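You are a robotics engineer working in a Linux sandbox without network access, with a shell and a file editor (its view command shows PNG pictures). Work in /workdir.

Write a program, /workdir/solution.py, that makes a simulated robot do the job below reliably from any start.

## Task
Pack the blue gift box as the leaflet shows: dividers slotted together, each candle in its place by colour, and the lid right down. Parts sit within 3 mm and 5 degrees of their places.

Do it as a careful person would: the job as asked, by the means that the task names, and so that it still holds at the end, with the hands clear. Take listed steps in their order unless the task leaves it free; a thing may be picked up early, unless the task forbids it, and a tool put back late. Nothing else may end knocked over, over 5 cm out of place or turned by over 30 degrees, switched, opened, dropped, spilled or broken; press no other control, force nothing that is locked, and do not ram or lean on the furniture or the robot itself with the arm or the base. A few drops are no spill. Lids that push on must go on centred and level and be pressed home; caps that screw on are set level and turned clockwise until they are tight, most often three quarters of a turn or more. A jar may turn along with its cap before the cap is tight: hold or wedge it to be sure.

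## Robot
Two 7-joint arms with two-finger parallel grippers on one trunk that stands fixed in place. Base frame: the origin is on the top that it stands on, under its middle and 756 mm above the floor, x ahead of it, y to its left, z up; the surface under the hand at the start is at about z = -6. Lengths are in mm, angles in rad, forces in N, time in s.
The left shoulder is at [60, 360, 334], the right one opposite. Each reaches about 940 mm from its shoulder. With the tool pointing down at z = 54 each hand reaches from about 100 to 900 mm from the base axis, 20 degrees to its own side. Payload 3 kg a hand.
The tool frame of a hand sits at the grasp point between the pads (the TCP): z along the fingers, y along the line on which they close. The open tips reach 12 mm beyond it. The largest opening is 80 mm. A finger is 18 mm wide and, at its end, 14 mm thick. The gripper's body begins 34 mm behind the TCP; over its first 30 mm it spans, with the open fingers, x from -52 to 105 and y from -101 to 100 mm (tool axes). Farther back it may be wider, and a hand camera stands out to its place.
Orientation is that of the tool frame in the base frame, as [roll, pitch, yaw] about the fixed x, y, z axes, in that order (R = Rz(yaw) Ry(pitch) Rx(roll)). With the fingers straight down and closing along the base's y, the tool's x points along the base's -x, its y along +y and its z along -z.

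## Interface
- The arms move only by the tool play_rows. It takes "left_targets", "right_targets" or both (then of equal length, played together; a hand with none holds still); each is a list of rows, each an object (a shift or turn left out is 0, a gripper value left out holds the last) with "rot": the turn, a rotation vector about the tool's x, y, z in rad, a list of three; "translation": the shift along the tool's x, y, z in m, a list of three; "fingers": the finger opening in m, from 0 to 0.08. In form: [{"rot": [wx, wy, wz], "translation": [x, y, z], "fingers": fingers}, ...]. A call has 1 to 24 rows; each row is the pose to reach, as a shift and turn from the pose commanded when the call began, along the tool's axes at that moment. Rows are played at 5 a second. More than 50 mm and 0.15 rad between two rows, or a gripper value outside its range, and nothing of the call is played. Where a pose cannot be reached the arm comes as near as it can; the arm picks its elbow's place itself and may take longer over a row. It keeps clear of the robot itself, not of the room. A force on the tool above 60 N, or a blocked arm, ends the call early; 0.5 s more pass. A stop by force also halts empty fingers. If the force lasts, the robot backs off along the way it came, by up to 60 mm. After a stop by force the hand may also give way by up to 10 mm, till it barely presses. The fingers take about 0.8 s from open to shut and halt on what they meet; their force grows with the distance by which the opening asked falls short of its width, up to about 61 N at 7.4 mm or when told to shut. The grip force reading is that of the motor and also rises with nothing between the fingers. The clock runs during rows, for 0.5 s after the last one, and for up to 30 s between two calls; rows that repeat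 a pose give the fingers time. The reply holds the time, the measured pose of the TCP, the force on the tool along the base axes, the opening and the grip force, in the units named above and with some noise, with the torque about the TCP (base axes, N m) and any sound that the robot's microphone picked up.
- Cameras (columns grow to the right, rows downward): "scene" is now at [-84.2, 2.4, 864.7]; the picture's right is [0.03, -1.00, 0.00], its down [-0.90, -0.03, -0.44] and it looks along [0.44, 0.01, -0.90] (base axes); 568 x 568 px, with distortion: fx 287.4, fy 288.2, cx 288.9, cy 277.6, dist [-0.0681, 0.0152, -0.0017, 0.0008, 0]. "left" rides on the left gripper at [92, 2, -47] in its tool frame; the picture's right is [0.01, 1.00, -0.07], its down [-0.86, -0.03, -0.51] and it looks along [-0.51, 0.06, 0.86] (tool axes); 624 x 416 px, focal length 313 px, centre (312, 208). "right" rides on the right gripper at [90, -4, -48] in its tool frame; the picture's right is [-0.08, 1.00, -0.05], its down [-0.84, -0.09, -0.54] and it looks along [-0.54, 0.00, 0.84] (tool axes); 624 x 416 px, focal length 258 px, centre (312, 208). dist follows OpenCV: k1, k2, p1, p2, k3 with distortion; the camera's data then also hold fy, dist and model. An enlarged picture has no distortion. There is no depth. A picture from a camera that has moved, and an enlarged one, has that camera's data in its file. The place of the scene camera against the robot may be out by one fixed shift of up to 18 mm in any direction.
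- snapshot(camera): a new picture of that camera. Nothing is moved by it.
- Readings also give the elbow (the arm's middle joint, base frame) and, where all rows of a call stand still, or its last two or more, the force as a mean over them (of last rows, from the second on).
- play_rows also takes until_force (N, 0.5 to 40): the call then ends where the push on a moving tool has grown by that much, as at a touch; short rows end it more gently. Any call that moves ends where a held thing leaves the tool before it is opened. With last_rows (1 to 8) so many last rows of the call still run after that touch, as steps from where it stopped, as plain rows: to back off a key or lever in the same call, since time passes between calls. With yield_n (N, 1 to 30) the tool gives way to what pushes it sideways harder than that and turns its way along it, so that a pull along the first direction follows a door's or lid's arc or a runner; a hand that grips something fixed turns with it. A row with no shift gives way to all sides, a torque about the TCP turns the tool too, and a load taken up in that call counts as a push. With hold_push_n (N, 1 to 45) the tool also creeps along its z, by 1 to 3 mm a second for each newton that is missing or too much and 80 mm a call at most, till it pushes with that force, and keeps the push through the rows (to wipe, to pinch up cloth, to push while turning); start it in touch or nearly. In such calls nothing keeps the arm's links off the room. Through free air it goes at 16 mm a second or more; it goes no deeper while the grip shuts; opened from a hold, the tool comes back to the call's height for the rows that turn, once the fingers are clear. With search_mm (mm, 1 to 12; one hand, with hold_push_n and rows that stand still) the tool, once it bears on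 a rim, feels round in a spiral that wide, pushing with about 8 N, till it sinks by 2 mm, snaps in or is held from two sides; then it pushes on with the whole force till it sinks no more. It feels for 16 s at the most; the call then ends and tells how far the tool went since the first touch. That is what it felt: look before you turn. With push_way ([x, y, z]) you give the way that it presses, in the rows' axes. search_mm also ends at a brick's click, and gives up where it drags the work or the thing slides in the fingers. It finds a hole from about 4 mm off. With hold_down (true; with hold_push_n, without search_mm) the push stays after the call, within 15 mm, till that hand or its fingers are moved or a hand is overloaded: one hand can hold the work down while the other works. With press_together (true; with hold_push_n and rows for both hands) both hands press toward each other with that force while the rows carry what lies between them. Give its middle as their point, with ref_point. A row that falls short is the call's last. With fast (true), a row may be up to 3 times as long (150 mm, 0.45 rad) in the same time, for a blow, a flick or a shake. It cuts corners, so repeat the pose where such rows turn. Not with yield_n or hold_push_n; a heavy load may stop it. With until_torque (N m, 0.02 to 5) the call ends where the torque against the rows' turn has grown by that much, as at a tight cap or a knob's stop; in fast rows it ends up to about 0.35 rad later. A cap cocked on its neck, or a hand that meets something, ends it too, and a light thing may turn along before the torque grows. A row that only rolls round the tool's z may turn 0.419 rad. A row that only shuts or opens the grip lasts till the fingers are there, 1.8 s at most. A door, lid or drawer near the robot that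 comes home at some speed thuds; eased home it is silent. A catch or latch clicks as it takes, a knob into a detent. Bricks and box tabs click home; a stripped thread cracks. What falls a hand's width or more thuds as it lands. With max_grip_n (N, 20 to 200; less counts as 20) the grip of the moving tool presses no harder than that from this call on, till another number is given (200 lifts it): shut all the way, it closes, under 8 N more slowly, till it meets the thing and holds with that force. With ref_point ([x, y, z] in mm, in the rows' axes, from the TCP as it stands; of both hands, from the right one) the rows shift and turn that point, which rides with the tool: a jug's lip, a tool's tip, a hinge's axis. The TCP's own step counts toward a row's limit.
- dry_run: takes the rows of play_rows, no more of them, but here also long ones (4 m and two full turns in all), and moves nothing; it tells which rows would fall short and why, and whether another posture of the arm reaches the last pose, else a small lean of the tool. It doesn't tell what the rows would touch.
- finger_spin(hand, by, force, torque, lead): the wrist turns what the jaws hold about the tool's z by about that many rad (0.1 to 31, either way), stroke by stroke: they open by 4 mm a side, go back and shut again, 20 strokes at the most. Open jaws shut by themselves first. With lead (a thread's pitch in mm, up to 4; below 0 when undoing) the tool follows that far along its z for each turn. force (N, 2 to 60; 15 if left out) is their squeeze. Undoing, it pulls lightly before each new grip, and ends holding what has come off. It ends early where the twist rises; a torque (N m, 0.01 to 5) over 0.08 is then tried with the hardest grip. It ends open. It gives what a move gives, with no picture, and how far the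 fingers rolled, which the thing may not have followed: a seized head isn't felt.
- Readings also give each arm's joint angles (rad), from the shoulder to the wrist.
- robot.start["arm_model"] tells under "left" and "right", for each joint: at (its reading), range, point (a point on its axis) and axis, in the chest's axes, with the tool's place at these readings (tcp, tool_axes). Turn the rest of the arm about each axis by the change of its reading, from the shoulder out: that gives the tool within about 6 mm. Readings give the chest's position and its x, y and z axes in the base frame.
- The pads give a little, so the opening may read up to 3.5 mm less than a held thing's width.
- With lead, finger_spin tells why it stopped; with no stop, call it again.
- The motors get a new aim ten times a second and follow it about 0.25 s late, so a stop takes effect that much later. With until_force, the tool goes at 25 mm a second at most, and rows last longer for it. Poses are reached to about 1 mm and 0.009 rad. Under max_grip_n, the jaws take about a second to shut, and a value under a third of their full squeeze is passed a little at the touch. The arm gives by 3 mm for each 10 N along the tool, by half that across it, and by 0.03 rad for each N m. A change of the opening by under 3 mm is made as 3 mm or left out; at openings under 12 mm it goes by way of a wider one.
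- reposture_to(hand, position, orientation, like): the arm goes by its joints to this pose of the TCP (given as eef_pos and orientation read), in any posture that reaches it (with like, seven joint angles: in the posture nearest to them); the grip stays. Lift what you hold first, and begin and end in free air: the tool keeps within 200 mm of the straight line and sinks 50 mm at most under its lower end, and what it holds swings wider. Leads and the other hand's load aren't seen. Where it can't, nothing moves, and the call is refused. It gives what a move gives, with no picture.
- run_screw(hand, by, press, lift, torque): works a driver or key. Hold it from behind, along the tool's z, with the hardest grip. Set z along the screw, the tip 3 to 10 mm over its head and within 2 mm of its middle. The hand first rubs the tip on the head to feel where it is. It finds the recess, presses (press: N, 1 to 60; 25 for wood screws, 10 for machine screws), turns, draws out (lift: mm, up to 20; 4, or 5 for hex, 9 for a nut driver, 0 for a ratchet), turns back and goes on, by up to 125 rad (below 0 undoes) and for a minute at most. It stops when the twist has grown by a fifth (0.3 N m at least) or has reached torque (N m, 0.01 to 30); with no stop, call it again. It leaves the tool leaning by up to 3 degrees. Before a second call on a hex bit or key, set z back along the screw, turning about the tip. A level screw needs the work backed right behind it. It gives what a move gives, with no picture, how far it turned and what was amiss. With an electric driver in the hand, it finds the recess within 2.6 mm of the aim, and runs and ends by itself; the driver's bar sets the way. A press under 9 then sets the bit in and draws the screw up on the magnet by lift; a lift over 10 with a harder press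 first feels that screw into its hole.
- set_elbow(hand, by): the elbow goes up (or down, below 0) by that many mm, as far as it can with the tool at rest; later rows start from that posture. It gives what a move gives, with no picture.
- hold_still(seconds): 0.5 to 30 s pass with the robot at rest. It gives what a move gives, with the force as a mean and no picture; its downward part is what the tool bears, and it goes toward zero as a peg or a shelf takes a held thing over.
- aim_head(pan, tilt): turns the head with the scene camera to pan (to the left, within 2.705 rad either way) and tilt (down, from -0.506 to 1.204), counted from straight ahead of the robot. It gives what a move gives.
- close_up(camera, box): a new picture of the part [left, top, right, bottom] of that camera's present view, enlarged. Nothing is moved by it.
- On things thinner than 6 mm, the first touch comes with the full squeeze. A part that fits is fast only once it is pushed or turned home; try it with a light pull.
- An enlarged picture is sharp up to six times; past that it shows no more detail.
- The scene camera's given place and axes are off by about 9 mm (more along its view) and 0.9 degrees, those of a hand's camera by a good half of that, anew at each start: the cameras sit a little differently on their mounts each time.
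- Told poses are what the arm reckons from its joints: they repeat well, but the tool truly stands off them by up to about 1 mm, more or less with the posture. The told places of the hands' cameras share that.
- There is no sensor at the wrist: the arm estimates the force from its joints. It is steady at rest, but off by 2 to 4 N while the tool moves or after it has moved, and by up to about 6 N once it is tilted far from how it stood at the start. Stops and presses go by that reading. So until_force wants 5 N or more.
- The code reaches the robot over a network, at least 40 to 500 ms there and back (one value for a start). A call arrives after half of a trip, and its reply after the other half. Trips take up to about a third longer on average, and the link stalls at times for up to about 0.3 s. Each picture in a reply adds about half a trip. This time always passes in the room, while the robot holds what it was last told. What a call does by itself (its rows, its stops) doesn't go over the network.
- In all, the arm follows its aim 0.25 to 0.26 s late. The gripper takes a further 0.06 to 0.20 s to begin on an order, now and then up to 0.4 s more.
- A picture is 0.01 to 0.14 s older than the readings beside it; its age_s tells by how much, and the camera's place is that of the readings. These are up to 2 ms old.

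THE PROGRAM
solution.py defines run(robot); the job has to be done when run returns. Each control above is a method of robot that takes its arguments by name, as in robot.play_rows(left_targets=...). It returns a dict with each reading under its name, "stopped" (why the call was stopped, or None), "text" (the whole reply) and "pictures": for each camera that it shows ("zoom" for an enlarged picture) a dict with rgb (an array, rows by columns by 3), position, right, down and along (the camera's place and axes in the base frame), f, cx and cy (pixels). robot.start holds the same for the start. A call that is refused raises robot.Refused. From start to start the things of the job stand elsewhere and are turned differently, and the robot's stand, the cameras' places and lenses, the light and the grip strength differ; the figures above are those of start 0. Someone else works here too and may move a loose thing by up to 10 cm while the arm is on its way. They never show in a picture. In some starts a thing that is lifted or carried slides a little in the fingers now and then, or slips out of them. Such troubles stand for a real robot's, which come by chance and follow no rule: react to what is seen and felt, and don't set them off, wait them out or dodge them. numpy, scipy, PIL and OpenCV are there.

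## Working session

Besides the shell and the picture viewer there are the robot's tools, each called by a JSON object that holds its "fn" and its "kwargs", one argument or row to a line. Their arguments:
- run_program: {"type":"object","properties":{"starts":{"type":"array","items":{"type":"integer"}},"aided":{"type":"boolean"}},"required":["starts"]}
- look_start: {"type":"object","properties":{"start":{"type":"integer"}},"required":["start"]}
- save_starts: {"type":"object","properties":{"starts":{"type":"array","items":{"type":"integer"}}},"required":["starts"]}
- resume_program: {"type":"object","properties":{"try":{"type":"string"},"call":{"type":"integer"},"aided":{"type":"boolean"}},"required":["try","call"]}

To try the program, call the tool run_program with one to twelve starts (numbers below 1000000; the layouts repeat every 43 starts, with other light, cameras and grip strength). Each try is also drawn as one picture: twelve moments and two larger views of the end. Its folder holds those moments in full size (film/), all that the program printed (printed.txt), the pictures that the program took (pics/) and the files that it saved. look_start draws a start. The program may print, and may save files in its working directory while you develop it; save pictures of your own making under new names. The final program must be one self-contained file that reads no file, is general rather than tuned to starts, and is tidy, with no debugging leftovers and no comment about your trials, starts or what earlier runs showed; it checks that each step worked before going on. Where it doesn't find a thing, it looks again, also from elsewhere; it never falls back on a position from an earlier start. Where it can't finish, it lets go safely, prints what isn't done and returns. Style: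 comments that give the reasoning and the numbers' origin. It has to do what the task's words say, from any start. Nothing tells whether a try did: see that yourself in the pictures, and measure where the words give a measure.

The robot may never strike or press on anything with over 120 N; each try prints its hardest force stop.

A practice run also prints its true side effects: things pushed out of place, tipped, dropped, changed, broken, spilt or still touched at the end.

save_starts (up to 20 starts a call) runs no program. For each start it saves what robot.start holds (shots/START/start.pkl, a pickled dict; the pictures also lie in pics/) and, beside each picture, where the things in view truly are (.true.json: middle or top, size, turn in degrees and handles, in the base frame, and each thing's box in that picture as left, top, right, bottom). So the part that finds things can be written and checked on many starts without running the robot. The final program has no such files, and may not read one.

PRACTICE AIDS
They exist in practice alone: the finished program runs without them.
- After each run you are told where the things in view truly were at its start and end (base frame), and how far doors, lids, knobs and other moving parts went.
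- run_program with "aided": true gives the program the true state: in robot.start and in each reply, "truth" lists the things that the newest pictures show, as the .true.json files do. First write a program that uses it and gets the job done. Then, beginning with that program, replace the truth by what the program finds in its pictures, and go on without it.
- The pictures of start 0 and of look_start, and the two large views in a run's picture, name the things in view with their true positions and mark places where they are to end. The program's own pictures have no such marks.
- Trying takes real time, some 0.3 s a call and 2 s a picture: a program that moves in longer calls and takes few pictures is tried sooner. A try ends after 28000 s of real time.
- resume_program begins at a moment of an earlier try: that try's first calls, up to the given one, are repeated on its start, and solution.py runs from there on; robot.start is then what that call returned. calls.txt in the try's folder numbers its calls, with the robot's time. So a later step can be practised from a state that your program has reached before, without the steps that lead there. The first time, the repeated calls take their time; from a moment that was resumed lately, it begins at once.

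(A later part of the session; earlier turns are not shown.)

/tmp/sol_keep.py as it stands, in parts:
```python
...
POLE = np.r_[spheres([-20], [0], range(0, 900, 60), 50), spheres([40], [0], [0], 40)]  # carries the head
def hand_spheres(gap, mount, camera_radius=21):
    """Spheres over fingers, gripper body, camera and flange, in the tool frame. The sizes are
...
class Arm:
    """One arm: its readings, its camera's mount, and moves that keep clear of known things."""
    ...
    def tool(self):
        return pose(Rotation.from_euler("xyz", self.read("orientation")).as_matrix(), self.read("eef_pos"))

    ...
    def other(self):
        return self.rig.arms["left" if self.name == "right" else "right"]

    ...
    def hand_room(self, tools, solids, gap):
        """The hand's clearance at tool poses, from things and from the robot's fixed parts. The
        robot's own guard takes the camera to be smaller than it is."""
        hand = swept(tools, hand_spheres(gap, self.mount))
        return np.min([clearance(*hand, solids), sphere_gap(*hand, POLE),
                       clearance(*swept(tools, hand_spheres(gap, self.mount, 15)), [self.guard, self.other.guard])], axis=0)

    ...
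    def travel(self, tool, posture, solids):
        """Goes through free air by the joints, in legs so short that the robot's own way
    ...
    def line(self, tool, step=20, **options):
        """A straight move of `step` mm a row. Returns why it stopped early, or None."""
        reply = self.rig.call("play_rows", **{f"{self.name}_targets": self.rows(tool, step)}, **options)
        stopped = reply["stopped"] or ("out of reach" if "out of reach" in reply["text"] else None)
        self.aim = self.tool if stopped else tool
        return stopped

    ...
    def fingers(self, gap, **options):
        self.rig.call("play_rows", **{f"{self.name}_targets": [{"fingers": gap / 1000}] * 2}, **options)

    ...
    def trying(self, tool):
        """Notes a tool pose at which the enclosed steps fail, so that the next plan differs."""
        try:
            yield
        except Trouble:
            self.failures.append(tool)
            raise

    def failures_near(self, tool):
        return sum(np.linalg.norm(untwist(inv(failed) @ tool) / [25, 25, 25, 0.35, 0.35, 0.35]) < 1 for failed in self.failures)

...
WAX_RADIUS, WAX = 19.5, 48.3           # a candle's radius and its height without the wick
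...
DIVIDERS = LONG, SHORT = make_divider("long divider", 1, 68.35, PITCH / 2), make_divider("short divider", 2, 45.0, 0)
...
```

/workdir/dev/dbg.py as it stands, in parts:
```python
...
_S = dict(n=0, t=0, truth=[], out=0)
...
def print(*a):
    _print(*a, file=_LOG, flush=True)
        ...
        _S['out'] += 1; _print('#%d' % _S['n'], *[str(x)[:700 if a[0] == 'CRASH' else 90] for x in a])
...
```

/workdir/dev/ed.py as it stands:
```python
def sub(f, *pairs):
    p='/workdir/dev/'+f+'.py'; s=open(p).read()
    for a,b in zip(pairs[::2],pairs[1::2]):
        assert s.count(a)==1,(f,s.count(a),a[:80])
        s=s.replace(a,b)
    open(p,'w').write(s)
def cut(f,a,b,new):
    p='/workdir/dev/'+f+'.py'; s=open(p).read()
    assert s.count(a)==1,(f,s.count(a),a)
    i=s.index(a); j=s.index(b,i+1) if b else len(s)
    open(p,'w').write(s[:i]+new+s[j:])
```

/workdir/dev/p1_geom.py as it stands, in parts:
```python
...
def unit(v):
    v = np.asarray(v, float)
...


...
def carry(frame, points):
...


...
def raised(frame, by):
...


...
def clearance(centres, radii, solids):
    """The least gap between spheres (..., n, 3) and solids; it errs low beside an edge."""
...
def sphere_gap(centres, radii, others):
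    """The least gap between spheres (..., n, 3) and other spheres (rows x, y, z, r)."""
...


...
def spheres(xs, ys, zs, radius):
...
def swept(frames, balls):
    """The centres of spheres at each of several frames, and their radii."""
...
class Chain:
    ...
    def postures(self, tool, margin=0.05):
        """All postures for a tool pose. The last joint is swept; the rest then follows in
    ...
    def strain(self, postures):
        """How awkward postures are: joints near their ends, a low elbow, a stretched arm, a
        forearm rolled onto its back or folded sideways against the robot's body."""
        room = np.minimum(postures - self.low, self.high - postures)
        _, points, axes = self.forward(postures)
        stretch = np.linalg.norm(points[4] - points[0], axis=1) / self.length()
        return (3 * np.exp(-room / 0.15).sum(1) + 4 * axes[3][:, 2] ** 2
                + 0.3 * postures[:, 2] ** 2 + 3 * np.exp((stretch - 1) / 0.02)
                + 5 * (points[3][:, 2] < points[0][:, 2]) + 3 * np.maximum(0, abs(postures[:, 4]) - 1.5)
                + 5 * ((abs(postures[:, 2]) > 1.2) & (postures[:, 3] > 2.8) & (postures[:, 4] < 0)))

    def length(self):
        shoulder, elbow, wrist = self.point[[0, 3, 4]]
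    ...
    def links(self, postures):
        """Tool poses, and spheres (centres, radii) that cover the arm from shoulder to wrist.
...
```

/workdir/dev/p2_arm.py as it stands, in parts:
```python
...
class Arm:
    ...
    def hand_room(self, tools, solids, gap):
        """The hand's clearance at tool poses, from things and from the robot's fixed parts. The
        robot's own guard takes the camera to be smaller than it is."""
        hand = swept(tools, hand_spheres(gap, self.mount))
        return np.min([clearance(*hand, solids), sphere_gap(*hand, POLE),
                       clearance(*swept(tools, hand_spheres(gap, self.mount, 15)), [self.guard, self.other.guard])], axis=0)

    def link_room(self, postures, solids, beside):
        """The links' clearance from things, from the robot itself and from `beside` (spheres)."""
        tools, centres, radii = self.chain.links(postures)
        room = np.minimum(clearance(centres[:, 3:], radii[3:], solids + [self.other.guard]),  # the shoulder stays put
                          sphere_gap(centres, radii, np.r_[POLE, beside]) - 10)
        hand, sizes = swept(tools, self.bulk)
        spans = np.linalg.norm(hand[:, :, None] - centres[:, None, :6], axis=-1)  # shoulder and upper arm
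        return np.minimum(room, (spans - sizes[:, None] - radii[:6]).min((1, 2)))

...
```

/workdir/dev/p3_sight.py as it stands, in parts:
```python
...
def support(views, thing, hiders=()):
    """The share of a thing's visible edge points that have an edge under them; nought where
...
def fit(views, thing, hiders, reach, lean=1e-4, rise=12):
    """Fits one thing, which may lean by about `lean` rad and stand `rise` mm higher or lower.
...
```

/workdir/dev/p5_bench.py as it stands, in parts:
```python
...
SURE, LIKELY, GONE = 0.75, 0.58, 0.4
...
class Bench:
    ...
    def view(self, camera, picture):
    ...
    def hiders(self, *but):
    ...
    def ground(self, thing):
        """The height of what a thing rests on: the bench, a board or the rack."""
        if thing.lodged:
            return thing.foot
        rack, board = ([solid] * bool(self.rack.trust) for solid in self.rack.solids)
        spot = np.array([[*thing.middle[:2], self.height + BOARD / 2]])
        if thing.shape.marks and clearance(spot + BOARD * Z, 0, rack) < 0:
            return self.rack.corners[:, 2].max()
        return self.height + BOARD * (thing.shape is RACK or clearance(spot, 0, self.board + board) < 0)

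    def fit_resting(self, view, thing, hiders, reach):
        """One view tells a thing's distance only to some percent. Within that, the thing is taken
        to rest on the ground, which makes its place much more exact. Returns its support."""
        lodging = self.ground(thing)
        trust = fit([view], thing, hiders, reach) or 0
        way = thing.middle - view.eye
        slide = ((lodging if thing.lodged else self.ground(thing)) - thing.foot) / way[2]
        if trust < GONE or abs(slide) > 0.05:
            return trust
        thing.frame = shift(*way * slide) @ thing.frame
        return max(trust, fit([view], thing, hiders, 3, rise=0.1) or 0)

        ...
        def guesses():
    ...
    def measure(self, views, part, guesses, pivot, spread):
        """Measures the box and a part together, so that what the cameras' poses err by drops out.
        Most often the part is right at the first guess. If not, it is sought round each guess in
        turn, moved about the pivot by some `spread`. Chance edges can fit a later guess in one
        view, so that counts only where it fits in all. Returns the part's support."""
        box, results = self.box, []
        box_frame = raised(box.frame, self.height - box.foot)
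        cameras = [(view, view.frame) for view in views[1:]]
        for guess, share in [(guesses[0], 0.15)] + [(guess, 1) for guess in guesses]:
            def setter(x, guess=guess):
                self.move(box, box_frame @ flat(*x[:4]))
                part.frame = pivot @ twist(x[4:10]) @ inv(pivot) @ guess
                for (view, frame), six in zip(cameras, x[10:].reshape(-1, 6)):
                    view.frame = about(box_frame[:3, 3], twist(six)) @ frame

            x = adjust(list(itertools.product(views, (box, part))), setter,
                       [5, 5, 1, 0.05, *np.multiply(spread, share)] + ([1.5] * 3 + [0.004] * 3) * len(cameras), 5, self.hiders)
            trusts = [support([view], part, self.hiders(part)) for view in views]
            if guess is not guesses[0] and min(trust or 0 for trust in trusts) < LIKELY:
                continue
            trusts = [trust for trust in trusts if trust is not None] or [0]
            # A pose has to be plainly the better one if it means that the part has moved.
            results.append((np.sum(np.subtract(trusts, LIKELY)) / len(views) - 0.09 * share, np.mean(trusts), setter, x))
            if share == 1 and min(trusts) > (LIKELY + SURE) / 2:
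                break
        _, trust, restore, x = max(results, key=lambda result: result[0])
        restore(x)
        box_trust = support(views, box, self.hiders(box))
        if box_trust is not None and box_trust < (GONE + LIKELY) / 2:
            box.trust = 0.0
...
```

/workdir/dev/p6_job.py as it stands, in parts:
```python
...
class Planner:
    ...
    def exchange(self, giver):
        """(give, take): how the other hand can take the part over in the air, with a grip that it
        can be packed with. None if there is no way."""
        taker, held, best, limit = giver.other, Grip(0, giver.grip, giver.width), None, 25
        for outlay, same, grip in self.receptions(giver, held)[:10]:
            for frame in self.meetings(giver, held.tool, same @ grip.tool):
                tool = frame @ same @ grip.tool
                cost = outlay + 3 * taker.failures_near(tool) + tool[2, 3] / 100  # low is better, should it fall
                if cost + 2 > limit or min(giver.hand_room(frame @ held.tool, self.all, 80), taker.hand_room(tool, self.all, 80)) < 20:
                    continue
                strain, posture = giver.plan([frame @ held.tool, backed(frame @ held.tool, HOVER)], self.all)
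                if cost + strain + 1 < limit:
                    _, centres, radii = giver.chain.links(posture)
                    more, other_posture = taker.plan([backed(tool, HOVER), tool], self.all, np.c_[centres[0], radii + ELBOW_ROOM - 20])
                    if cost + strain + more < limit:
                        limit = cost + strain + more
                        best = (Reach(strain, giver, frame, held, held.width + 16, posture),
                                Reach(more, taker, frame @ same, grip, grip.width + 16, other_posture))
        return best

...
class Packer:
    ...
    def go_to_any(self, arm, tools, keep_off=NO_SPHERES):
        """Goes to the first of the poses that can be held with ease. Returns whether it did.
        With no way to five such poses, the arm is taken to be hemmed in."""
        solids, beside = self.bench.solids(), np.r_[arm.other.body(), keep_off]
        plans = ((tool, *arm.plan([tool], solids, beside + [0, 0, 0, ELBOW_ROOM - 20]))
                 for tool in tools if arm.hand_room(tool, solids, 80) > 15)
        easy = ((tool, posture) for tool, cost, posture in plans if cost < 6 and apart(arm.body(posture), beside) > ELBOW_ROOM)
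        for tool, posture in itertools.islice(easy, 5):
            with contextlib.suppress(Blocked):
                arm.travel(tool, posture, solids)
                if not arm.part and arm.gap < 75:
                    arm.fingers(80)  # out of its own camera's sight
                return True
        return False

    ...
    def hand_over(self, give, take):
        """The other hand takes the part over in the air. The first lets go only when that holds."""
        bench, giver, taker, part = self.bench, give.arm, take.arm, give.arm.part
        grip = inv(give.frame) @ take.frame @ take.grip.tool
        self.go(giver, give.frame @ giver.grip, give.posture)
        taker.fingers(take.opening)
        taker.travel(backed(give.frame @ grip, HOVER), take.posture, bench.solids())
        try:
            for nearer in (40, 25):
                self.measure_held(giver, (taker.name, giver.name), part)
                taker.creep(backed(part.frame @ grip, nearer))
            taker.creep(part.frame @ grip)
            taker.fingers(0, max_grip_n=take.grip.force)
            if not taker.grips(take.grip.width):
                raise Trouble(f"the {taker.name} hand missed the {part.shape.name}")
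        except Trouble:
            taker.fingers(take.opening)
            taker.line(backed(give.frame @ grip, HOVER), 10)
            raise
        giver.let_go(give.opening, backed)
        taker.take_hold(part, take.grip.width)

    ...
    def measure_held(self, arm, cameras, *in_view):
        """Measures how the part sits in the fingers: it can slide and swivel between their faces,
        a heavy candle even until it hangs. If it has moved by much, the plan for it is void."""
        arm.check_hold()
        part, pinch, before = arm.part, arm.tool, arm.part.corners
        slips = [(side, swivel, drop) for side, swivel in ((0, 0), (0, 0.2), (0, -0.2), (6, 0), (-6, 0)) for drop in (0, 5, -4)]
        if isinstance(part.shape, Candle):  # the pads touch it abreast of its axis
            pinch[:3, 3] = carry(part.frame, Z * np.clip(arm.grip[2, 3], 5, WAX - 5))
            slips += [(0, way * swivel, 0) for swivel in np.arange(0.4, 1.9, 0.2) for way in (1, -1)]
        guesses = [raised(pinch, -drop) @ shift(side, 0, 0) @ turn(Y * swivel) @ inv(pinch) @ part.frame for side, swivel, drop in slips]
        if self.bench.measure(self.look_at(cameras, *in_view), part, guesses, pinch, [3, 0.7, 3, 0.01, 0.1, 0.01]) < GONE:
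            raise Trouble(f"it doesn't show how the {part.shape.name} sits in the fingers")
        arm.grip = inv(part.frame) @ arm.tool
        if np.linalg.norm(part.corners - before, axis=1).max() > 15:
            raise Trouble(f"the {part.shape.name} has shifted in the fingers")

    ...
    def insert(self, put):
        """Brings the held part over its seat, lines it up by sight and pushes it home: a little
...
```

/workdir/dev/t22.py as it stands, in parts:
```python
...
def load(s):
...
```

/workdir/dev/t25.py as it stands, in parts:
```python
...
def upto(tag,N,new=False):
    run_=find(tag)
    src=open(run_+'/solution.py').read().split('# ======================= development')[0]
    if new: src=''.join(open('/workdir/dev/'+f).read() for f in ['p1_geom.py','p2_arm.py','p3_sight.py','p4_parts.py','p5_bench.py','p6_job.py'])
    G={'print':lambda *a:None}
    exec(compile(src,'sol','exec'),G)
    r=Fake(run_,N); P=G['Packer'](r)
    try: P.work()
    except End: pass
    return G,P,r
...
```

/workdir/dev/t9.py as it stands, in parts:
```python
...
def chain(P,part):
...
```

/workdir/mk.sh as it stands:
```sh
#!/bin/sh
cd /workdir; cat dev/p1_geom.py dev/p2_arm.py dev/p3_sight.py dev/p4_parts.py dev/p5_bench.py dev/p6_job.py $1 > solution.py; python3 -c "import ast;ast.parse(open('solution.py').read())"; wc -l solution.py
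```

```bash
cd /workdir && cat > /tmp/a.py <<'E'
import sys,glob; sys.path.insert(0,'/workdir/dev')
from t25 import *
G,P,r=upto('029_start25',1); del G['print']; globals().update(G)
def feats(arm,q):
    tools,c,rad=arm.chain.links(q); x,y,_=arm.chain.point[0]
    h=swept(tools,spheres([0],[0],[-130,-180,-235],55))[0]
    c=np.concatenate([c[:,[11,12,13,14,16]],h],1)
    return np.hypot(c[...,0]-x,c[...,1]-y), c[...,2], np.hypot(c[...,0]+20,c[...,1])
arm=P.rig.arms['left']
for q in ([0.27,-0.47,0.62,2.98,-1.72,-0.21,1.89],[0.21,-0.5,0.57,2.97,-1.57,-0.11,1.52]): print(*feats(arm,np.array(q)),sep='\n')
ok={'left':[],'right':[]}; bad=[]
for f in sorted(glob.glob('/workdir/runs/02[0-9]_*/rec.pkl')):
    try: s,log=pickle.load(open(f,'rb'))
    except Exception: continue
    for n,k,rep in log:
        if isinstance(rep,dict) and n in('reposture_to','play_rows'):
            h=k.get('hand') or ('left' if 'left_targets' in k else 'right')
            if rep['stopped'] and 'body' in rep['stopped']: bad.append((f.split('/')[-2],h,rep[h+'_joint angles'],rep['stopped'][25:90]))
            elif not rep['stopped']: ok[h].append(rep[h+'_joint angles'])
for h in ok:
    q=np.array(ok[h]); d,z,p=feats(P.rig.arms[h],q); print(h,len(q))
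    for j in range(d.shape[1]):
        i=np.argsort(np.where(z[:,j]<420,d[:,j],1e3))[:1]; print(j,d[i,j],z[i,j],q[i])
    m=(q[:,3]>2.85)&(abs(q[:,4])>1.1); print(np.unique(q[m][:,2:6].round(1),axis=0))
for f,h,q,s in bad:
    d,z,p=feats(P.rig.arms[h],np.array(q)); print(f,h,np.array(q),d[0].round(),z[0,[2,5]].round(),s[:60])
E
OMP_NUM_THREADS=1 python3 /tmp/a.py 2>&1 | cut -c1-230 | head -120
```

```text
[[153.61 189.31 227.88 164.88 292.44 261.71 239.55 215.73]]
[[499.01 435.98 372.94 338.26 407.63 291.93 335.56 383.55]]
[[264.13 274.03 290.3  314.81 279.78 209.69 206.28 205.84]]
[[148.88 187.45 228.99 166.83 291.41 281.85 257.32 231.45]]
[[506.54 445.42 384.3  343.22 425.37 306.3  347.27 392.33]]
[[279.16 293.24 313.66 320.66 319.08 247.53 233.78 221.99]]
left 5558
0 [199.5] [413.91] [[-1.61 -0.17  2.09  3.02 -0.89  0.5  -3.36]]
1 [181.87] [411.21] [[ 0.88 -0.35 -0.51  3.04 -0.75  0.79 -0.39]]
2 [204.67] [261.53] [[-1.63 -0.17  2.11  3.02 -0.89  0.5  -3.35]]
3 [150.29] [252.97] [[-1.63 -0.17  2.11  3.02 -0.89  0.5  -3.35]]
4 [156.21] [342.37] [[ 1.31  0.78 -1.91  3.03  1.13  1.42 -3.14]]
5 [219.21] [302.93] [[ 0.32 -0.26 -0.14  2.9  -2.33 -0.45  1.29]]
6 [202.65] [343.77] [[ 0.68 -0.37 -0.38  3.   -2.09 -0.23  1.39]]
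7 [177.68] [391.97] [[ 0.68 -0.37 -0.38  3.   -2.09 -0.23  1.39]]
[[-1.9  3.   1.1  1.4]
 [-1.6  3.   1.2  1.2]
 [-1.5  3.   1.2  1.1]
 [-1.3  3.   1.3  1.1]
 [-0.5  3.  -2.1 -0.4]
 [-0.4  2.9 -1.2  0.4]
 [-0.4  3.  -2.1 -0.2]
 [-0.3  2.9  1.8  0.1]
 [-0.3  3.  -2.1 -0.2]
 [-0.3  3.  -1.1  0.3]
 [-0.2  2.9 -2.3 -0.4]
 [-0.1  2.9 -2.3 -0.5]
 [-0.1  2.9 -1.9 -0.2]
 [ 0.   3.  -2.  -0.3]
 [ 0.1  2.9  1.1  0.6]
 [ 0.1  2.9  1.2  0.6]
 [ 0.2  2.9  2.2 -0.4]
 [ 0.3  2.9  1.1  0.5]
 [ 0.3  2.9  1.2  0.6]
 [ 0.4  2.9 -1.4 -0.1]
 [ 0.4  2.9  1.3 -0.2]
 [ 0.4  2.9  2.3 -0.5]
 [ 0.4  3.   1.2  0.5]
 [ 0.4  3.   1.3  0.5]
 [ 0.5  2.9 -1.5  0. ]
 [ 0.5  2.9 -1.4  0. ]
 [ 0.5  2.9  1.2  0.4]
 [ 0.5  2.9  1.3  0. ]
 [ 0.5  3.  -1.6 -0.1]
 [ 0.5  3.  -1.5 -0.2]
 [ 0.5  3.  -1.4 -0.2]
 [ 0.5  3.  -1.4  0. ]
 [ 0.6  2.9  1.2  0.3]
 [ 0.6  2.9  1.2  0.4]
 [ 0.6  2.9  1.2  0.5]
 [ 0.6  2.9  1.3  0.3]
 [ 0.6  2.9  1.4  0.3]
 [ 0.6  3.  -1.7 -0.2]
 [ 0.7  2.9  1.2  0.4]
 [ 0.7  2.9  1.3  0.3]
 [ 0.7  3.  -1.7 -0.2]
 [ 0.7  3.   1.1  0.5]
 [ 1.   3.   1.3  0.9]
 [ 1.1  3.   1.5  0.7]
 [ 1.3  3.   1.1  0.8]
 [ 1.3  3.   1.1  0.9]]
right 3813
0 [212.93] [417.17] [[ 0.5   0.1  -0.07  2.97 -0.08  0.68 -0.02]]
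1 [189.75] [394.2] [[ 1.9   1.08 -1.87  3.03  1.    1.45 -0.54]]
2 [204.52] [230.65] [[0.04 0.27 0.4  2.99 0.28 0.63 0.11]]
3 [147.98] [405.86] [[ 0.51 -0.84 -0.03  2.98  1.56  0.56 -1.82]]
4 [162.82] [334.18] [[ 1.49 -0.41 -0.42  2.99 -1.43  0.29  1.61]]
5 [217.16] [110.39] [[ 0.55  0.27  0.08  2.96  0.64  0.68 -0.05]]
6 [199.5] [359.75] [[ 1.65 -0.48 -0.38  2.92  2.35 -0.37 -2.21]]
7 [177.84] [410.26] [[ 1.65 -0.48 -0.38  2.92  2.35 -0.37 -2.21]]
[[-1.6  3.   1.2  1.3]
 [-1.5  3.   1.2  1.2]
 [-1.5  3.   1.2  1.3]
 [-1.4  3.   1.3  1.2]
 [-1.3  2.9  1.2  0.9]
 [-0.8  2.9 -2.3 -0.5]
 [-0.7  2.9 -1.4  0.9]
 [-0.7  2.9  2.2 -0.3]
 [-0.7  3.  -1.4  0.3]
 [-0.7  3.  -1.4  1. ]
 [-0.6  2.9  1.6  0. ]
 [-0.6  2.9  1.7 -0.2]
 [-0.6  2.9  1.8  0.4]
 [-0.5  2.9 -2.1 -0.4]
 [-0.4  2.9 -2.  -0.4]
 [-0.4  2.9  2.4 -0.4]
 [-0.4  3.  -1.4  0.3]
 [-0.3  2.9 -1.6 -0.2]
 [-0.3  2.9 -1.2  0.3]
 [-0.3  2.9  1.6  0.1]
 [-0.2  2.9 -2.3 -0.4]
 [-0.2  2.9 -1.2  0.2]
 [-0.2  3.  -1.5 -0.2]
 [-0.2  3.  -1.3  0.9]
 [-0.1  2.9 -2.2 -0.4]
 [-0.1  2.9 -2.1 -0.4]
 [ 0.   2.9 -1.2  0.3]
 [ 0.   2.9  1.7  1.1]
 [ 0.   3.   1.5 -0. ]
 [-0.   3.   1.6  0.6]
 [ 0.1  2.9 -2.  -0.3]
 [ 0.1  2.9 -1.9 -0.3]
 [ 0.1  2.9 -1.8 -0.3]
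 [ 0.1  2.9 -1.6 -0.1]
 [ 0.1  3.   1.6 -0.1]
 [ 0.2  2.9  1.2  0.4]
 [ 0.2  3.   1.5 -0.2]
 [ 0.3  3.   1.2  0.5]
 [ 0.3  3.   1.6  0.3]
 [ 0.4  2.9  1.8 -0.1]
 [ 0.4  3.   1.2  0.6]
 [ 0.5  2.9  1.1  0.4]
 [ 0.5  2.9  1.1  0.5]
 [ 0.5  2.9  2.3 -0.4]
 [ 0.6  3.   1.1  1. ]
 [ 0.6  3.   1.2  0.6]
 [ 0.6  3.   1.3  0.6]
 [ 0.6  3.   1.4  0.5]
 [ 0.8  3.   1.1  0.9]
 [ 0.8  3.   1.1  1. ]
```

```bash
cd /workdir && python3 - <<'E'
import sys; sys.path.insert(0,'/workdir/dev')
from ed import *
sub('p1_geom', '''        stretch = np.linalg.norm(points[4] - points[0], axis=1) / self.length()
        return (3 * np.exp(-room / 0.15).sum(1) + 4 * axes[3][:, 2] ** 2
                + 0.3 * postures[:, 2] ** 2 + 3 * np.exp((stretch - 1) / 0.02)
                + 5 * (points[3][:, 2] < points[0][:, 2]) + 3 * np.maximum(0, abs(postures[:, 4]) - 1.5)
                + 5 * ((abs(postures[:, 2]) > 1.2) & (postures[:, 3] > 2.8) & (postures[:, 4] < 0)))
''', '''        stretch = np.linalg.norm(points[4] - points[0], axis=1) / self.length()
        swing, bend, roll = postures.T[2:5]
        folded = (bend > 2.8) & ((abs(swing) > 1.2) & (roll < 0) | (swing > 0.3) & (roll < -1.2))
        return (3 * np.exp(-room / 0.15).sum(1) + 4 * axes[3][:, 2] ** 2 + 0.3 * swing ** 2
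                + 3 * np.exp((stretch - 1) / 0.02) + 5 * (points[3][:, 2] < points[0][:, 2])
                + 3 * np.maximum(0, abs(roll) - 1.5) + 5 * folded)
''')
sub('p2_arm', '''        """The hand's clearance at tool poses, from things and from the robot's fixed parts. The
        robot's own guard takes the camera to be smaller than it is."""
        hand = swept(tools, hand_spheres(gap, self.mount))
        return np.min([clearance(*hand, solids), sphere_gap(*hand, POLE),
                       clearance(*swept(tools, hand_spheres(gap, self.mount, 15)), [self.guard, self.other.guard])], axis=0)
''', '''        """The hand's clearance at tool poses from things and, with its load, from the robot's fixed
        parts. The robot's own guard takes the camera to be smaller than it is."""
        hand, guarded, load = hand_spheres(gap, self.mount), hand_spheres(gap, self.mount, 15), self.load
        return np.min([clearance(*swept(tools, hand), solids), sphere_gap(*swept(tools, np.r_[hand, load]), POLE),
                       clearance(*swept(tools, np.r_[guarded, load]), [self.guard, self.other.guard])], axis=0)
''', '''swept(tools, self.bulk)''', '''swept(tools, np.r_[self.bulk, self.load])''')
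sub('p5_bench', '''        lodging = self.ground(thing)
        trust = fit([view], thing, hiders, reach) or 0
        way = thing.middle - view.eye
        slide = ((lodging if thing.lodged else self.ground(thing)) - thing.foot) / way[2]
''', '''        if thing.lodged:
            return fit([view], thing, hiders, reach, rise=0.1) or 0
        trust = fit([view], thing, hiders, reach) or 0
        way = thing.middle - view.eye
        slide = (self.ground(thing) - thing.foot) / way[2]
''', '''        if thing.lodged:
            return thing.foot
        rack, board''', '''        rack, board''',
'''            trusts = [support([view], part, self.hiders(part)) for view in views]
            if guess is not guesses[0] and min(trust or 0 for trust in trusts) < LIKELY:
                continue
            trusts = [trust for trust in trusts if trust is not None] or [0]
''', '''            trusts = [support([view], part, self.hiders(part)) for view in views]
            trusts = [trust for trust in trusts if trust is not None] or [0]
            if guess is not guesses[0] and (len(trusts) < 2 or min(trusts) < LIKELY):
                continue
''', '''view, so that counts only where it fits in all. Returns''', '''view, so that counts only where it fits in all, and in two at least. Returns''')
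sub('p6_job', '''                cost = outlay + 3 * taker.failures_near(tool) + tool[2, 3] / 100  # low is better, should it fall
''', '''                cost = outlay + 3 * taker.failures_near(tool) + tool[2, 3] / 100  # low is better, should it fall
                if self.part.shape in DIVIDERS:  # the hands' cameras see it edge-on, so the head's must not
                    cost += 3 * (abs(frame[:3, 1] @ unit(frame[:3, 3] - self.bench.first_view.eye)) < 0.3)
''', '''                 for tool in tools if arm.hand_room(tool, solids, 80) > 15)''', '''                 for tool in tools if arm.hand_room(tool, solids, 80) > 15 and not arm.failures_near(tool))''',
'''            with contextlib.suppress(Blocked):
                arm.travel(tool, posture, solids)
''', '''            with arm.trying(tool), contextlib.suppress(Blocked):
                arm.travel(tool, posture, solids)
''', '''        try:
            for nearer in (40, 25):
                self.measure_held(giver, (taker.name, giver.name), part)
''', '''        try:
            for nearer in (40, 25):
                self.measure_held(giver, [taker.name, giver.name] + ["scene"] * (part.shape in DIVIDERS), part)
''', '''        slips = [(side, swivel, drop) for side, swivel in ((0, 0), (0, 0.2), (0, -0.2), (6, 0), (-6, 0)) for drop in (0, 5, -4)]
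        if isinstance(part.shape, Candle):  # the pads touch it abreast of its axis
            pinch[:3, 3] = carry(part.frame, Z * np.clip(arm.grip[2, 3], 5, WAX - 5))
            slips += [(0, way * swivel, 0) for swivel in np.arange(0.4, 1.9, 0.2) for way in (1, -1)]
''', '''        if isinstance(part.shape, Candle):  # the pads touch it abreast of its axis
            pinch[:3, 3] = carry(part.frame, Z * np.clip(arm.grip[2, 3], 5, WAX - 5))
        notch = 11 / np.linalg.norm(before - pinch[:3, 3], axis=1).max()  # edges are sought 5 mm either way
        slips = [(side, swivel, drop) for side, swivel in ((0, 0), (0, notch), (0, -notch), (6, 0), (-6, 0)) for drop in (0, 5, -4)]
        slips += [(0, way * swivel, 0) for swivel in np.arange(2 * notch, 1.9, notch) for way in (1, -1)]
''')
E
grep -n "ground(" dev/p*.py | cut -c1-170; grep -n "lodged" dev/p*.py | cut -c1-170
```

```text
dev/p5_bench.py:191:    def ground(self, thing):
dev/p5_bench.py:206:        slide = (self.ground(thing) - thing.foot) / way[2]
dev/p5_bench.py:308:            return Thing(shape, shift(*way * (self.ground(thing) - thing.foot) / way[2]) @ thing.frame)
dev/p2_arm.py:235:        part.holder, part.lodged = self, False
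dev/p4_parts.py:50:        self.lodged = False  # whether its height was measured, so that it need not rest on the ground
dev/p5_bench.py:202:        if thing.lodged:
dev/p5_bench.py:245:        part.frame, part.trust, part.lodged = best.frame, best.trust, True
dev/p5_bench.py:352:                old.trust, old.lodged = new.trust, False
```

```bash
cd /workdir && sed -i 's/notch = 11 \//notch = 10 \//' dev/p6_job.py && grep -H "isn't in the fingers" runs/*/printed.txt | cut -c1-140 | sort -u | head -50; ls -d runs/* | wc -l
```

```text
runs/019_start17/printed.txt:#346 Setback: the lid isn't in the fingers.
runs/023_start8/printed.txt:#308 Setback: the cream candle isn't in the fingers.
runs/028_start11/printed.txt:#249 Setback: the yellow candle isn't in the fingers.
runs/028_start23/printed.txt:#270 Setback: the cream candle isn't in the fingers.
98
```

```bash
cd /workdir && for x in "019_start17 340 346" "023_start8 303 308" "028_start11 244 249" "028_start23 265 270"; do python3 dev/rec.py $x | sed 's/ q \[.*//' | cut -c1-200; echo; done; cat runs/029_start28/printed.txt; cat runs/029_start28/calls.txt | head -3; ls runs/029_start28 | grep -v "^[ro][0-9]" | head -20
```

```text
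340 play_rows right (4, {'translation': [-1.17, -0.68, 35.26], 'rot': [0.0, 0.0, 0.0]}) {} -> [ 364.8 -299.   104.8] F [ 0.  -1.2 -1.1] gap 34.1
341 close_up right
342 dry_run every row is in reach
343 play_rows right (2, {'translation': [0.14, -0.02, 14.98], 'rot': [-0.0, 0.0, -0.0]}) {} -> [ 362.6 -298.5   90.1] F [-0.5  1.  -1.3] gap 34.1
344 play_rows right (7, {'translation': [0.0, 0.0, 25.0], 'rot': [0.0, 0.0, 0.0]}) {'until_force': 9} -> [ 357.6 -296.6   65.6] F [ 0.3 -1.3 -1.7] gap 34.1
345 play_rows right (2, {'fingers': 0.0}) {'max_grip_n': 40} -> [ 357.8 -296.7   65.7] F [ 0.7 -2.1  0.5] gap 16.9
346 play_rows right (11, {'translation': [-16.74, 0.0, -82.56], 'rot': [0.0, 0.0, 0.0]}) {} -> [ 357.3 -297.   149.5] F [-0.9 -1.5 -2.9] gap 11.2

303 close_up right
304 dry_run every row is in reach
305 play_rows right (4, {'translation': [-1.42, 0.15, 15.29], 'rot': [-0.0, 0.0, -0.0]}) {'until_force': 9} -> [136.8  87.9  70.6] F [ 0.7 -0.9  1.3] gap 53.5
306 play_rows right (7, {'translation': [0.0, 0.0, 25.0], 'rot': [0.0, 0.0, 0.0]}) {'until_force': 9} -> [134.   83.1  45.5] F [ 0.3 -0.9  0.4] gap 53.5
307 play_rows right (2, {'fingers': 0.0}) {'max_grip_n': 40} -> [133.8  83.5  45.8] F [ 0.1 -1.   0.9] gap 37.0
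308 play_rows right (13, {'translation': [-19.18, 0.01, -94.08], 'rot': [0.0, 0.0, 0.0]}) {} -> [133.8  83.5 137.3] F [-0.3 -1.5 -0.7] gap 0.0

244 close_up right
245 dry_run every row is in reach
246 play_rows right (4, {'translation': [-0.0, -0.16, 15.01], 'rot': [0.0, 0.0, -0.0]}) {'until_force': 9} -> [ 309.  -459.9   82.1] F [-0.5  1.8 -0.1] gap 56.0
247 play_rows right (7, {'translation': [0.0, 0.0, 25.0], 'rot': [0.0, 0.0, 0.0]}) {'until_force': 9} -> [ 299.8 -457.7   58.9] F [-0.7  1.4  1.5] gap 56.0
248 play_rows right (2, {'fingers': 0.0}) {'max_grip_n': 40} -> [ 299.4 -457.6   58.5] F [-1.5  1.7  0.7] gap 39.2
249 play_rows right (11, {'translation': [32.79, -0.0, -77.56], 'rot': [0.0, 0.0, 0.0]}) {} -> [ 299.9 -457.6   98.1] F [ 0.1  2.2 -0.1] gap 0.0

265 close_up right
266 dry_run every row is in reach
267 play_rows right (4, {'translation': [0.8, 0.2, 14.43], 'rot': [0.0, 0.0, 0.0]}) {'until_force': 9} -> [ 260.1 -483.7   81.1] F [-1.  -0.1  3. ] gap 55.0
268 play_rows right (7, {'translation': [0.0, 0.0, 25.0], 'rot': [0.0, 0.0, 0.0]}) {'until_force': 9} -> [ 247.9 -476.9   60.4] F [0.  0.5 4.4] gap 55.0
269 play_rows right (2, {'fingers': 0.0}) {'max_grip_n': 40} -> [ 248.  -476.9   60.5] F [0.  0.4 4.5] gap 38.4
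270 play_rows right (11, {'translation': [-47.53, 0.0, -69.48], 'rot': [0.0, 0.0, 0.0]}) {} -> [ 248.3 -477.6  144.9] F [-1.   0.7  4.6] gap 5.8

#156 Setback: the left arm was stopped: stopped (right hand): the held thing left the tool; the
#395 Done: the box is packed and shut.
#395 END calls 395 sim 700 s cpu 78 s mem 254
1 1.1 s play_rows
2 3.5 s play_rows
3 4.7 s play_rows
calls.txt
film
film.png
loc167.pkl
log.txt
pics
printed.txt
rec.pkl
solution.py
```

```bash
cd /workdir && cat > dev/fault1.py <<'E'


# dev only: a divider is let fall once on its way up, to exercise the recovery
_lift = Arm.lift
def _lift2(self, height):
    rng = np.random.default_rng(int(abs(self.rig.robot.start['left_eef_pos'][0]) * 10))
    nth, h = rng.integers(3), rng.uniform(20, 80)
    _S['lifts'] = _S.get('lifts', -1) + 1
    if _S['lifts'] == nth:
        print('The FAULT', self.part.shape.name, nth, round(h))
        self.line(raised(self.aim, h), 8); self.fingers(self.gap + 12); self.fingers(0)
    _lift(self, height)
Arm.lift = _lift2
_due = Packer.advance
def _adv(self):
    if self.steps and all(s.checked for s in self.steps[:3]): self.steps = self.steps[:3]; return
    return _due(self)
Packer.advance = _adv
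E
./mk.sh "dev/dbg.py dev/fault1.py"
```

```text
2299 solution.py
```

{"fn": "run_program", "kwargs": {
  "starts": [44,45,46,47,52,53],
  "aided": true
}}

```text
start 44: the program ran to its end; ended at 404 s after 205 calls; force stops 0; side effects: none; picture: runs/030_start44/film.png
truly, at the start (base frame, mm): gift box middle [394.0, 32.0, 15.0], turned -58.0 degrees; long divider middle [273.0, 316.0, 27.0], turned 94.0 degrees; short divider middle [318.0, 319.0, 27.0], turned 94.0 degrees; short divider middle [363.0, 322.0, 27.0], turned 94.0 degrees; purple votive middle [195.0, -197.0, 26.0], turned -137.0 degrees; cream votive middle [485.0, 259.0, 37.0], turned -37.0 degrees; yellow votive middle [285.0, -371.0, 37.0], turned -137.0 degrees; yellow votive middle [249.0, -317.0, 37.0], turned -3.0 degrees; cream votive middle [443.0, 234.0, 37.0], turned -136.0 degrees; purple votive middle [367.0, 194.0, 37.0], turned -94.0 degrees; gift box lid middle [450.0, -268.0, 40.0], turned 114.0 degrees; gift box leaflet middle [646.0, -338.0, 129.0], turned -88.0 degrees; yellow t-shirt middle [634.0, 63.0, 42.0], its own corners (two of the hem, then the upper outer ends) [[535.0, 102.0, -2.0], [567.0, 85.0, -2.0], [539.0, 20.0, 27.0], [540.0, 34.0, 1.0]], the middle of its top edge [694.0, 44.0, 75.0], 12% lying open; lid board middle [380.0, -287.0, 2.0], turned -88.0 degrees; divider board middle [358.0, 321.0, 8.0], turned -86.0 degrees
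truly, at the end (base frame, mm): gift box middle [395.0, 31.0, 15.0], turned -58.0 degrees; long divider middle [395.0, 31.0, 16.0], turned 122.0 degrees; short divider middle [383.0, 52.0, 16.0], turned 32.0 degrees; short divider middle [407.0, 10.0, 16.0], turned 32.0 degrees; purple votive middle [195.0, -197.0, 26.0], turned -137.0 degrees; cream votive middle [481.0, 261.0, 37.0], turned -35.0 degrees; yellow votive middle [285.0, -371.0, 37.0], turned -137.0 degrees; yellow votive middle [249.0, -317.0, 37.0], turned -3.0 degrees; cream votive middle [440.0, 236.0, 37.0], turned -135.0 degrees; purple votive middle [364.0, 195.0, 37.0], turned -92.0 degrees; gift box lid middle [450.0, -268.0, 40.0], turned 114.0 degrees; divider board middle [353.0, 322.0, 8.0], turned -85.0 degrees; lid board middle [380.0, -287.0, 2.0], turned -88.0 degrees; gift box leaflet middle [646.0, -338.0, 129.0], turned -88.0 degrees
#61 The FAULT long divider 0 65
#64 Setback: the long divider isn't in the fingers.
#76 Setback: it doesn't show which way round the long divider is.
#96 Setback: the long divider isn't in the fingers.
#205 Done: the box is packed and shut.
#205 END calls 205 sim 404 s cpu 64 s mem 282

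start 45: the program ran to its end; ended at 327 s after 195 calls; force stops 0; side effects: none; picture: runs/030_start45/film.png
truly, at the start (base frame, mm): gift box middle [381.0, 7.0, 16.0], turned 49.0 degrees; long divider middle [238.0, 282.0, 27.0], turned 109.0 degrees; short divider middle [278.0, 297.0, 27.0], turned 110.0 degrees; short divider middle [319.0, 311.0, 27.0], turned 109.0 degrees; cream votive middle [372.0, 346.0, 37.0], turned 91.0 degrees; purple votive middle [387.0, 226.0, 37.0], turned 48.0 degrees; yellow votive middle [306.0, -162.0, 36.0], turned 139.0 degrees; yellow votive middle [176.0, -241.0, 26.0], turned -102.0 degrees; purple votive middle [270.0, -215.0, 36.0], turned -49.0 degrees; cream votive middle [401.0, 423.0, 37.0], turned 79.0 degrees; gift box lid middle [406.0, -222.0, 40.0], turned -98.0 degrees; yellow t-shirt middle [600.0, 95.0, 44.0], its own corners (two of the hem, then the upper outer ends) [[500.0, 128.0, 0.0], [532.0, 113.0, 0.0], [507.0, 47.0, 29.0], [507.0, 61.0, 2.0]], the middle of its top edge [660.0, 78.0, 77.0], 12% lying open; gift box leaflet middle [637.0, -318.0, 131.0], turned -85.0 degrees; divider board middle [315.0, 309.0, 9.0], turned -71.0 degrees; lid board middle [381.0, -278.0, 3.0], turned -84.0 degrees
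truly, at the end (base frame, mm): gift box middle [382.0, 5.0, 16.0], turned 49.0 degrees; long divider middle [382.0, 5.0, 17.0], turned 49.0 degrees; short divider middle [367.0, -12.0, 17.0], turned 139.0 degrees; short divider middle [398.0, 23.0, 17.0], turned 140.0 degrees; cream votive middle [372.0, 346.0, 37.0], turned 91.0 degrees; purple votive middle [387.0, 226.0, 37.0], turned 48.0 degrees; yellow votive middle [306.0, -162.0, 36.0], turned 139.0 degrees; yellow votive middle [176.0, -241.0, 26.0], turned -102.0 degrees; purple votive middle [270.0, -215.0, 36.0], turned -49.0 degrees; cream votive middle [401.0, 423.0, 37.0], turned 79.0 degrees; gift box lid middle [406.0, -222.0, 40.0], turned -98.0 degrees; divider board middle [314.0, 309.0, 9.0], turned -71.0 degrees; lid board middle [381.0, -278.0, 3.0], turned -84.0 degrees; gift box leaflet middle [637.0, -318.0, 131.0], turned -85.0 degrees
#61 The FAULT long divider 0 28
#64 Setback: the long divider isn't in the fingers.
#84 Setback: the long divider isn't where it was.
#195 Done: the box is packed and shut.
#195 END calls 195 sim 327 s cpu 52 s mem 277

start 46: the program ran to its end; ended at 366 s after 204 calls; force stops 0; side effects: none; picture: runs/030_start46/film.png
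truly, at the start (base frame, mm): gift box middle [414.0, 16.0, 8.0], turned -94.0 degrees; long divider middle [285.0, 322.0, 20.0], turned 90.0 degrees; short divider middle [329.0, 322.0, 20.0], turned 90.0 degrees; short divider middle [372.0, 322.0, 20.0], turned 90.0 degrees; purple votive middle [402.0, 215.0, 30.0], turned -38.0 degrees; cream votive middle [348.0, 445.0, 30.0], turned 84.0 degrees; yellow votive middle [274.0, -362.0, 30.0], turned -151.0 degrees; yellow votive middle [213.0, -148.0, 19.0], turned 110.0 degrees; cream votive middle [213.0, -227.0, 19.0], turned -63.0 degrees; purple votive middle [434.0, 423.0, 30.0], turned 147.0 degrees; gift box lid middle [454.0, -239.0, 33.0], turned -74.0 degrees; gift box leaflet middle [657.0, -286.0, 123.0], turned -86.0 degrees; lid board middle [390.0, -261.0, -4.0], turned -89.0 degrees; yellow t-shirt middle [630.0, 114.0, 37.0], its own corners (two of the hem, then the upper outer ends) [[530.0, 149.0, -8.0], [562.0, 134.0, -8.0], [536.0, 68.0, 21.0], [537.0, 82.0, -5.0]], the middle of its top edge [690.0, 97.0, 69.0], 12% lying open; divider board middle [368.0, 322.0, 2.0], turned -90.0 degrees
truly, at the end (base frame, mm): gift box middle [414.0, 16.0, 8.0], turned -94.0 degrees; long divider middle [414.0, 17.0, 9.0], turned 86.0 degrees; short divider middle [329.0, 321.0, 20.0], turned 90.0 degrees; short divider middle [413.0, -7.0, 9.0], turned -4.0 degrees; purple votive middle [402.0, 215.0, 30.0], turned -38.0 degrees; cream votive middle [348.0, 445.0, 30.0], turned 84.0 degrees; yellow votive middle [274.0, -362.0, 30.0], turned -151.0 degrees; yellow votive middle [213.0, -148.0, 19.0], turned 110.0 degrees; cream votive middle [213.0, -227.0, 19.0], turned -63.0 degrees;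 purple votive middle [434.0, 423.0, 30.0], turned 147.0 degrees; gift box lid middle [454.0, -239.0, 33.0], turned -74.0 degrees; divider board middle [368.0, 322.0, 2.0], turned -90.0 degrees; lid board middle [390.0, -261.0, -4.0], turned -89.0 degrees
#125 The FAULT short divider 2 24
#128 Setback: the short divider isn't in the fingers.
#140 Setback: it doesn't show which way round the short divider is.
#146 Setback: it doesn't show which way round the short divider is.
#152 Setback: it doesn't show which way round the short divider is.
#158 Setback: it doesn't show which way round the short divider is.
#164 Setback: it doesn't show which way round the short divider is.
#171 Setback: it doesn't show which way round the short divider is.
#204 Not done: short divider, yellow candle, cream candle, purple candle, purple candle, cream 
#204 END calls 204 sim 366 s cpu 42 s mem 267

start 47: the program ran to its end; ended at 527 s after 268 calls; force stops 0; side effects: none; picture: runs/030_start47/film.png
truly, at the start (base frame, mm): gift box middle [319.0, 87.0, 13.0], turned -74.0 degrees; long divider middle [261.0, 342.0, 24.0], turned 87.0 degrees; short divider middle [304.0, 340.0, 24.0], turned 87.0 degrees; short divider middle [346.0, 337.0, 24.0], turned 87.0 degrees; purple votive middle [201.0, -212.0, 34.0], turned 131.0 degrees; cream votive middle [452.0, 404.0, 34.0], turned -40.0 degrees; yellow votive middle [455.0, 322.0, 34.0], turned -173.0 degrees; yellow votive middle [210.0, -128.0, 34.0], turned 71.0 degrees; cream votive middle [199.0, -285.0, 34.0], turned 145.0 degrees; purple votive middle [304.0, 232.0, 34.0], turned 89.0 degrees; gift box lid middle [372.0, -245.0, 38.0], turned 15.0 degrees; gift box leaflet middle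 [590.0, -314.0, 128.0], turned -94.0 degrees; yellow t-shirt middle [613.0, 104.0, 41.0], its own corners (two of the hem, then the upper outer ends) [[517.0, 150.0, -3.0], [548.0, 131.0, -3.0], [514.0, 69.0, 26.0], [516.0, 83.0, -1.0]], the middle of its top edge [670.0, 80.0, 74.0], 12% lying open; lid board middle [327.0, -224.0, 1.0], turned -95.0 degrees; divider board middle [342.0, 338.0, 6.0], turned -93.0 degrees
truly, at the end (base frame, mm): gift box middle [319.0, 87.0, 13.0], turned -74.0 degrees; long divider middle [319.0, 87.0, 14.0], turned -74.0 degrees; short divider middle [313.0, 109.0, 14.0], turned -164.0 degrees; short divider middle [326.0, 65.0, 14.0], turned -164.0 degrees; purple votive middle [201.0, -212.0, 34.0], turned 131.0 degrees; cream votive middle [452.0, 403.0, 34.0], turned -41.0 degrees; yellow votive middle [455.0, 322.0, 34.0], turned -173.0 degrees; yellow votive middle [210.0, -128.0, 34.0], turned 71.0 degrees; cream votive middle [199.0, -285.0, 34.0], turned 145.0 degrees; purple votive middle [304.0, 232.0, 34.0], turned 89.0 degrees; gift box lid middle [372.0, -245.0, 38.0], turned 15.0 degrees; divider board middle [343.0, 338.0, 6.0], turned -93.0 degrees; gift box leaflet middle [590.0, -314.0, 128.0], turned -94.0 degrees; lid board middle [327.0, -224.0, 1.0], turned -95.0 degrees
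#132 The FAULT short divider 2 45
#135 Setback: the short divider isn't in the fingers.
#187 Setback: the short divider caught on an edge.
#199 Setback: the short divider caught on an edge.
#268 Done: the box is packed and shut.
#268 END calls 268 sim 526 s cpu 87 s mem 256

start 52: the program ran to its end; ended at 408 s after 219 calls; force stops 0; side effects: none; picture: runs/030_start52/film.png
truly, at the start (base frame, mm): gift box middle [411.0, 175.0, 13.0], turned 153.0 degrees; long divider middle [256.0, 425.0, 24.0], turned 89.0 degrees; short divider middle [298.0, 424.0, 24.0], turned 89.0 degrees; short divider middle [340.0, 423.0, 24.0], turned 89.0 degrees; purple votive middle [283.0, -97.0, 34.0], turned 16.0 degrees; cream votive middle [492.0, 456.0, 23.0], turned 92.0 degrees; yellow votive middle [398.0, 514.0, 33.0], turned 83.0 degrees; yellow votive middle [158.0, -67.0, 23.0], turned -101.0 degrees; cream votive middle [197.0, -254.0, 34.0], turned 78.0 degrees; purple votive middle [402.0, 419.0, 33.0], turned 4.0 degrees; gift box lid middle [395.0, -153.0, 38.0], turned 119.0 degrees; gift box leaflet middle [588.0, -212.0, 129.0], turned -92.0 degrees; yellow t-shirt middle [613.0, 159.0, 42.0], its own corners (two of the hem, then the upper outer ends) [[517.0, 206.0, -2.0], [548.0, 186.0, -3.0], [514.0, 124.0, 26.0], [516.0, 138.0, 0.0]], the middle of its top edge [670.0, 135.0, 75.0], 12% lying open; divider board middle [335.0, 423.0, 7.0], turned -91.0 degrees; lid board middle [330.0, -169.0, 2.0], turned -93.0 degrees
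truly, at the end (base frame, mm): gift box middle [411.0, 173.0, 13.0], turned 152.0 degrees; long divider middle [411.0, 173.0, 14.0], turned -28.0 degrees; short divider middle [300.0, 424.0, 24.0], turned 89.0 degrees; short divider middle [431.0, 163.0, 14.0], turned -117.0 degrees; purple votive middle [283.0, -97.0, 34.0], turned 16.0 degrees; cream votive middle [492.0, 456.0, 23.0], turned 92.0 degrees; yellow votive middle [399.0, 514.0, 33.0], turned 83.0 degrees; yellow votive middle [158.0, -67.0, 23.0], turned -101.0 degrees; cream votive middle [197.0, -254.0, 34.0], turned 78.0 degrees; purple votive middle [405.0, 330.0, 33.0], turned 5.0 degrees; gift box lid middle [395.0, -153.0, 38.0], turned 119.0 degrees; divider board middle [337.0, 423.0, 7.0], turned -91.0 degrees
#134 The FAULT short divider 2 78
#137 Setback: the short divider isn't in the fingers.
#150 Setback: it doesn't show which way round the short divider is.
#156 Setback: it doesn't show which way round the short divider is.
#163 Setback: it doesn't show which way round the short divider is.
#170 Setback: it doesn't show which way round the short divider is.
#176 Setback: it doesn't show which way round the short divider is.
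#183 Setback: it doesn't show which way round the short divider is.
#219 Not done: short divider, yellow candle, cream candle, purple candle, purple candle, cream 
#219 END calls 219 sim 408 s cpu 63 s mem 280

start 53: the program ran to its end; ended at 622 s after 307 calls; force stops 0; side effects: none; picture: runs/030_start53/film.png
truly, at the start (base frame, mm): gift box middle [298.0, 51.0, 15.0], turned 179.0 degrees; long divider middle [254.0, 306.0, 27.0], turned 87.0 degrees; short divider middle [296.0, 303.0, 27.0], turned 87.0 degrees; short divider middle [339.0, 301.0, 27.0], turned 87.0 degrees; cream votive middle [286.0, 183.0, 36.0], turned 147.0 degrees; purple votive middle [237.0, -138.0, 37.0], turned -84.0 degrees; yellow votive middle [388.0, 202.0, 36.0], turned 68.0 degrees; yellow votive middle [188.0, -337.0, 37.0], turned -42.0 degrees; purple votive middle [351.0, 407.0, 36.0], turned 47.0 degrees; cream votive middle [160.0, -148.0, 26.0], turned 131.0 degrees; gift box lid middle [356.0, -281.0, 41.0], turned 97.0 degrees; yellow t-shirt middle [592.0, 83.0, 44.0], its own corners (two of the hem, then the upper outer ends) [[494.0, 125.0, 0.0], [525.0, 107.0, 0.0], [494.0, 44.0, 29.0], [496.0, 57.0, 2.0]], the middle of its top edge [650.0, 61.0, 77.0], 12% lying open; divider board middle [334.0, 301.0, 9.0], turned -93.0 degrees; gift box leaflet middle [588.0, -319.0, 131.0], turned -90.0 degrees
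truly, at the end (base frame, mm): gift box middle [298.0, 51.0, 15.0], turned 179.0 degrees; long divider middle [299.0, 51.0, 16.0], turned -1.0 degrees; short divider middle [276.0, 51.0, 16.0], turned 89.0 degrees; short divider middle [321.0, 51.0, 16.0], turned 89.0 degrees; cream votive middle [287.0, 183.0, 36.0], turned 147.0 degrees; purple votive middle [237.0, -138.0, 37.0], turned -84.0 degrees; yellow votive middle [389.0, 202.0, 36.0], turned 68.0 degrees; yellow votive middle [188.0, -337.0, 37.0], turned -42.0 degrees; purple votive middle [351.0, 407.0, 36.0], turned 47.0 degrees; cream votive middle [160.0, -148.0, 26.0], turned 131.0 degrees; gift box lid middle [356.0, -281.0, 41.0], turned 97.0 degrees; divider board middle [334.0, 301.0, 9.0], turned -93.0 degrees; gift box leaflet middle [588.0, -319.0, 131.0], turned -90.0 degrees; lid board middle [327.0, -245.0, 4.0], turned -92.0 degrees
#122 The FAULT short divider 2 33
#125 Setback: the short divider isn't in the fingers.
#139 Setback: it doesn't show which way round the short divider is.
#145 Setback: it doesn't show which way round the short divider is.
#153 Setback: it doesn't show which way round the short divider is.
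#165 Setback: it doesn't show which way round the short divider is.
#219 Setback: the short divider caught on an edge.
#231 Setback: the short divider caught on an edge.
#307 Done: the box is packed and shut.
#307 END calls 307 sim 622 s cpu 72 s mem 264
```

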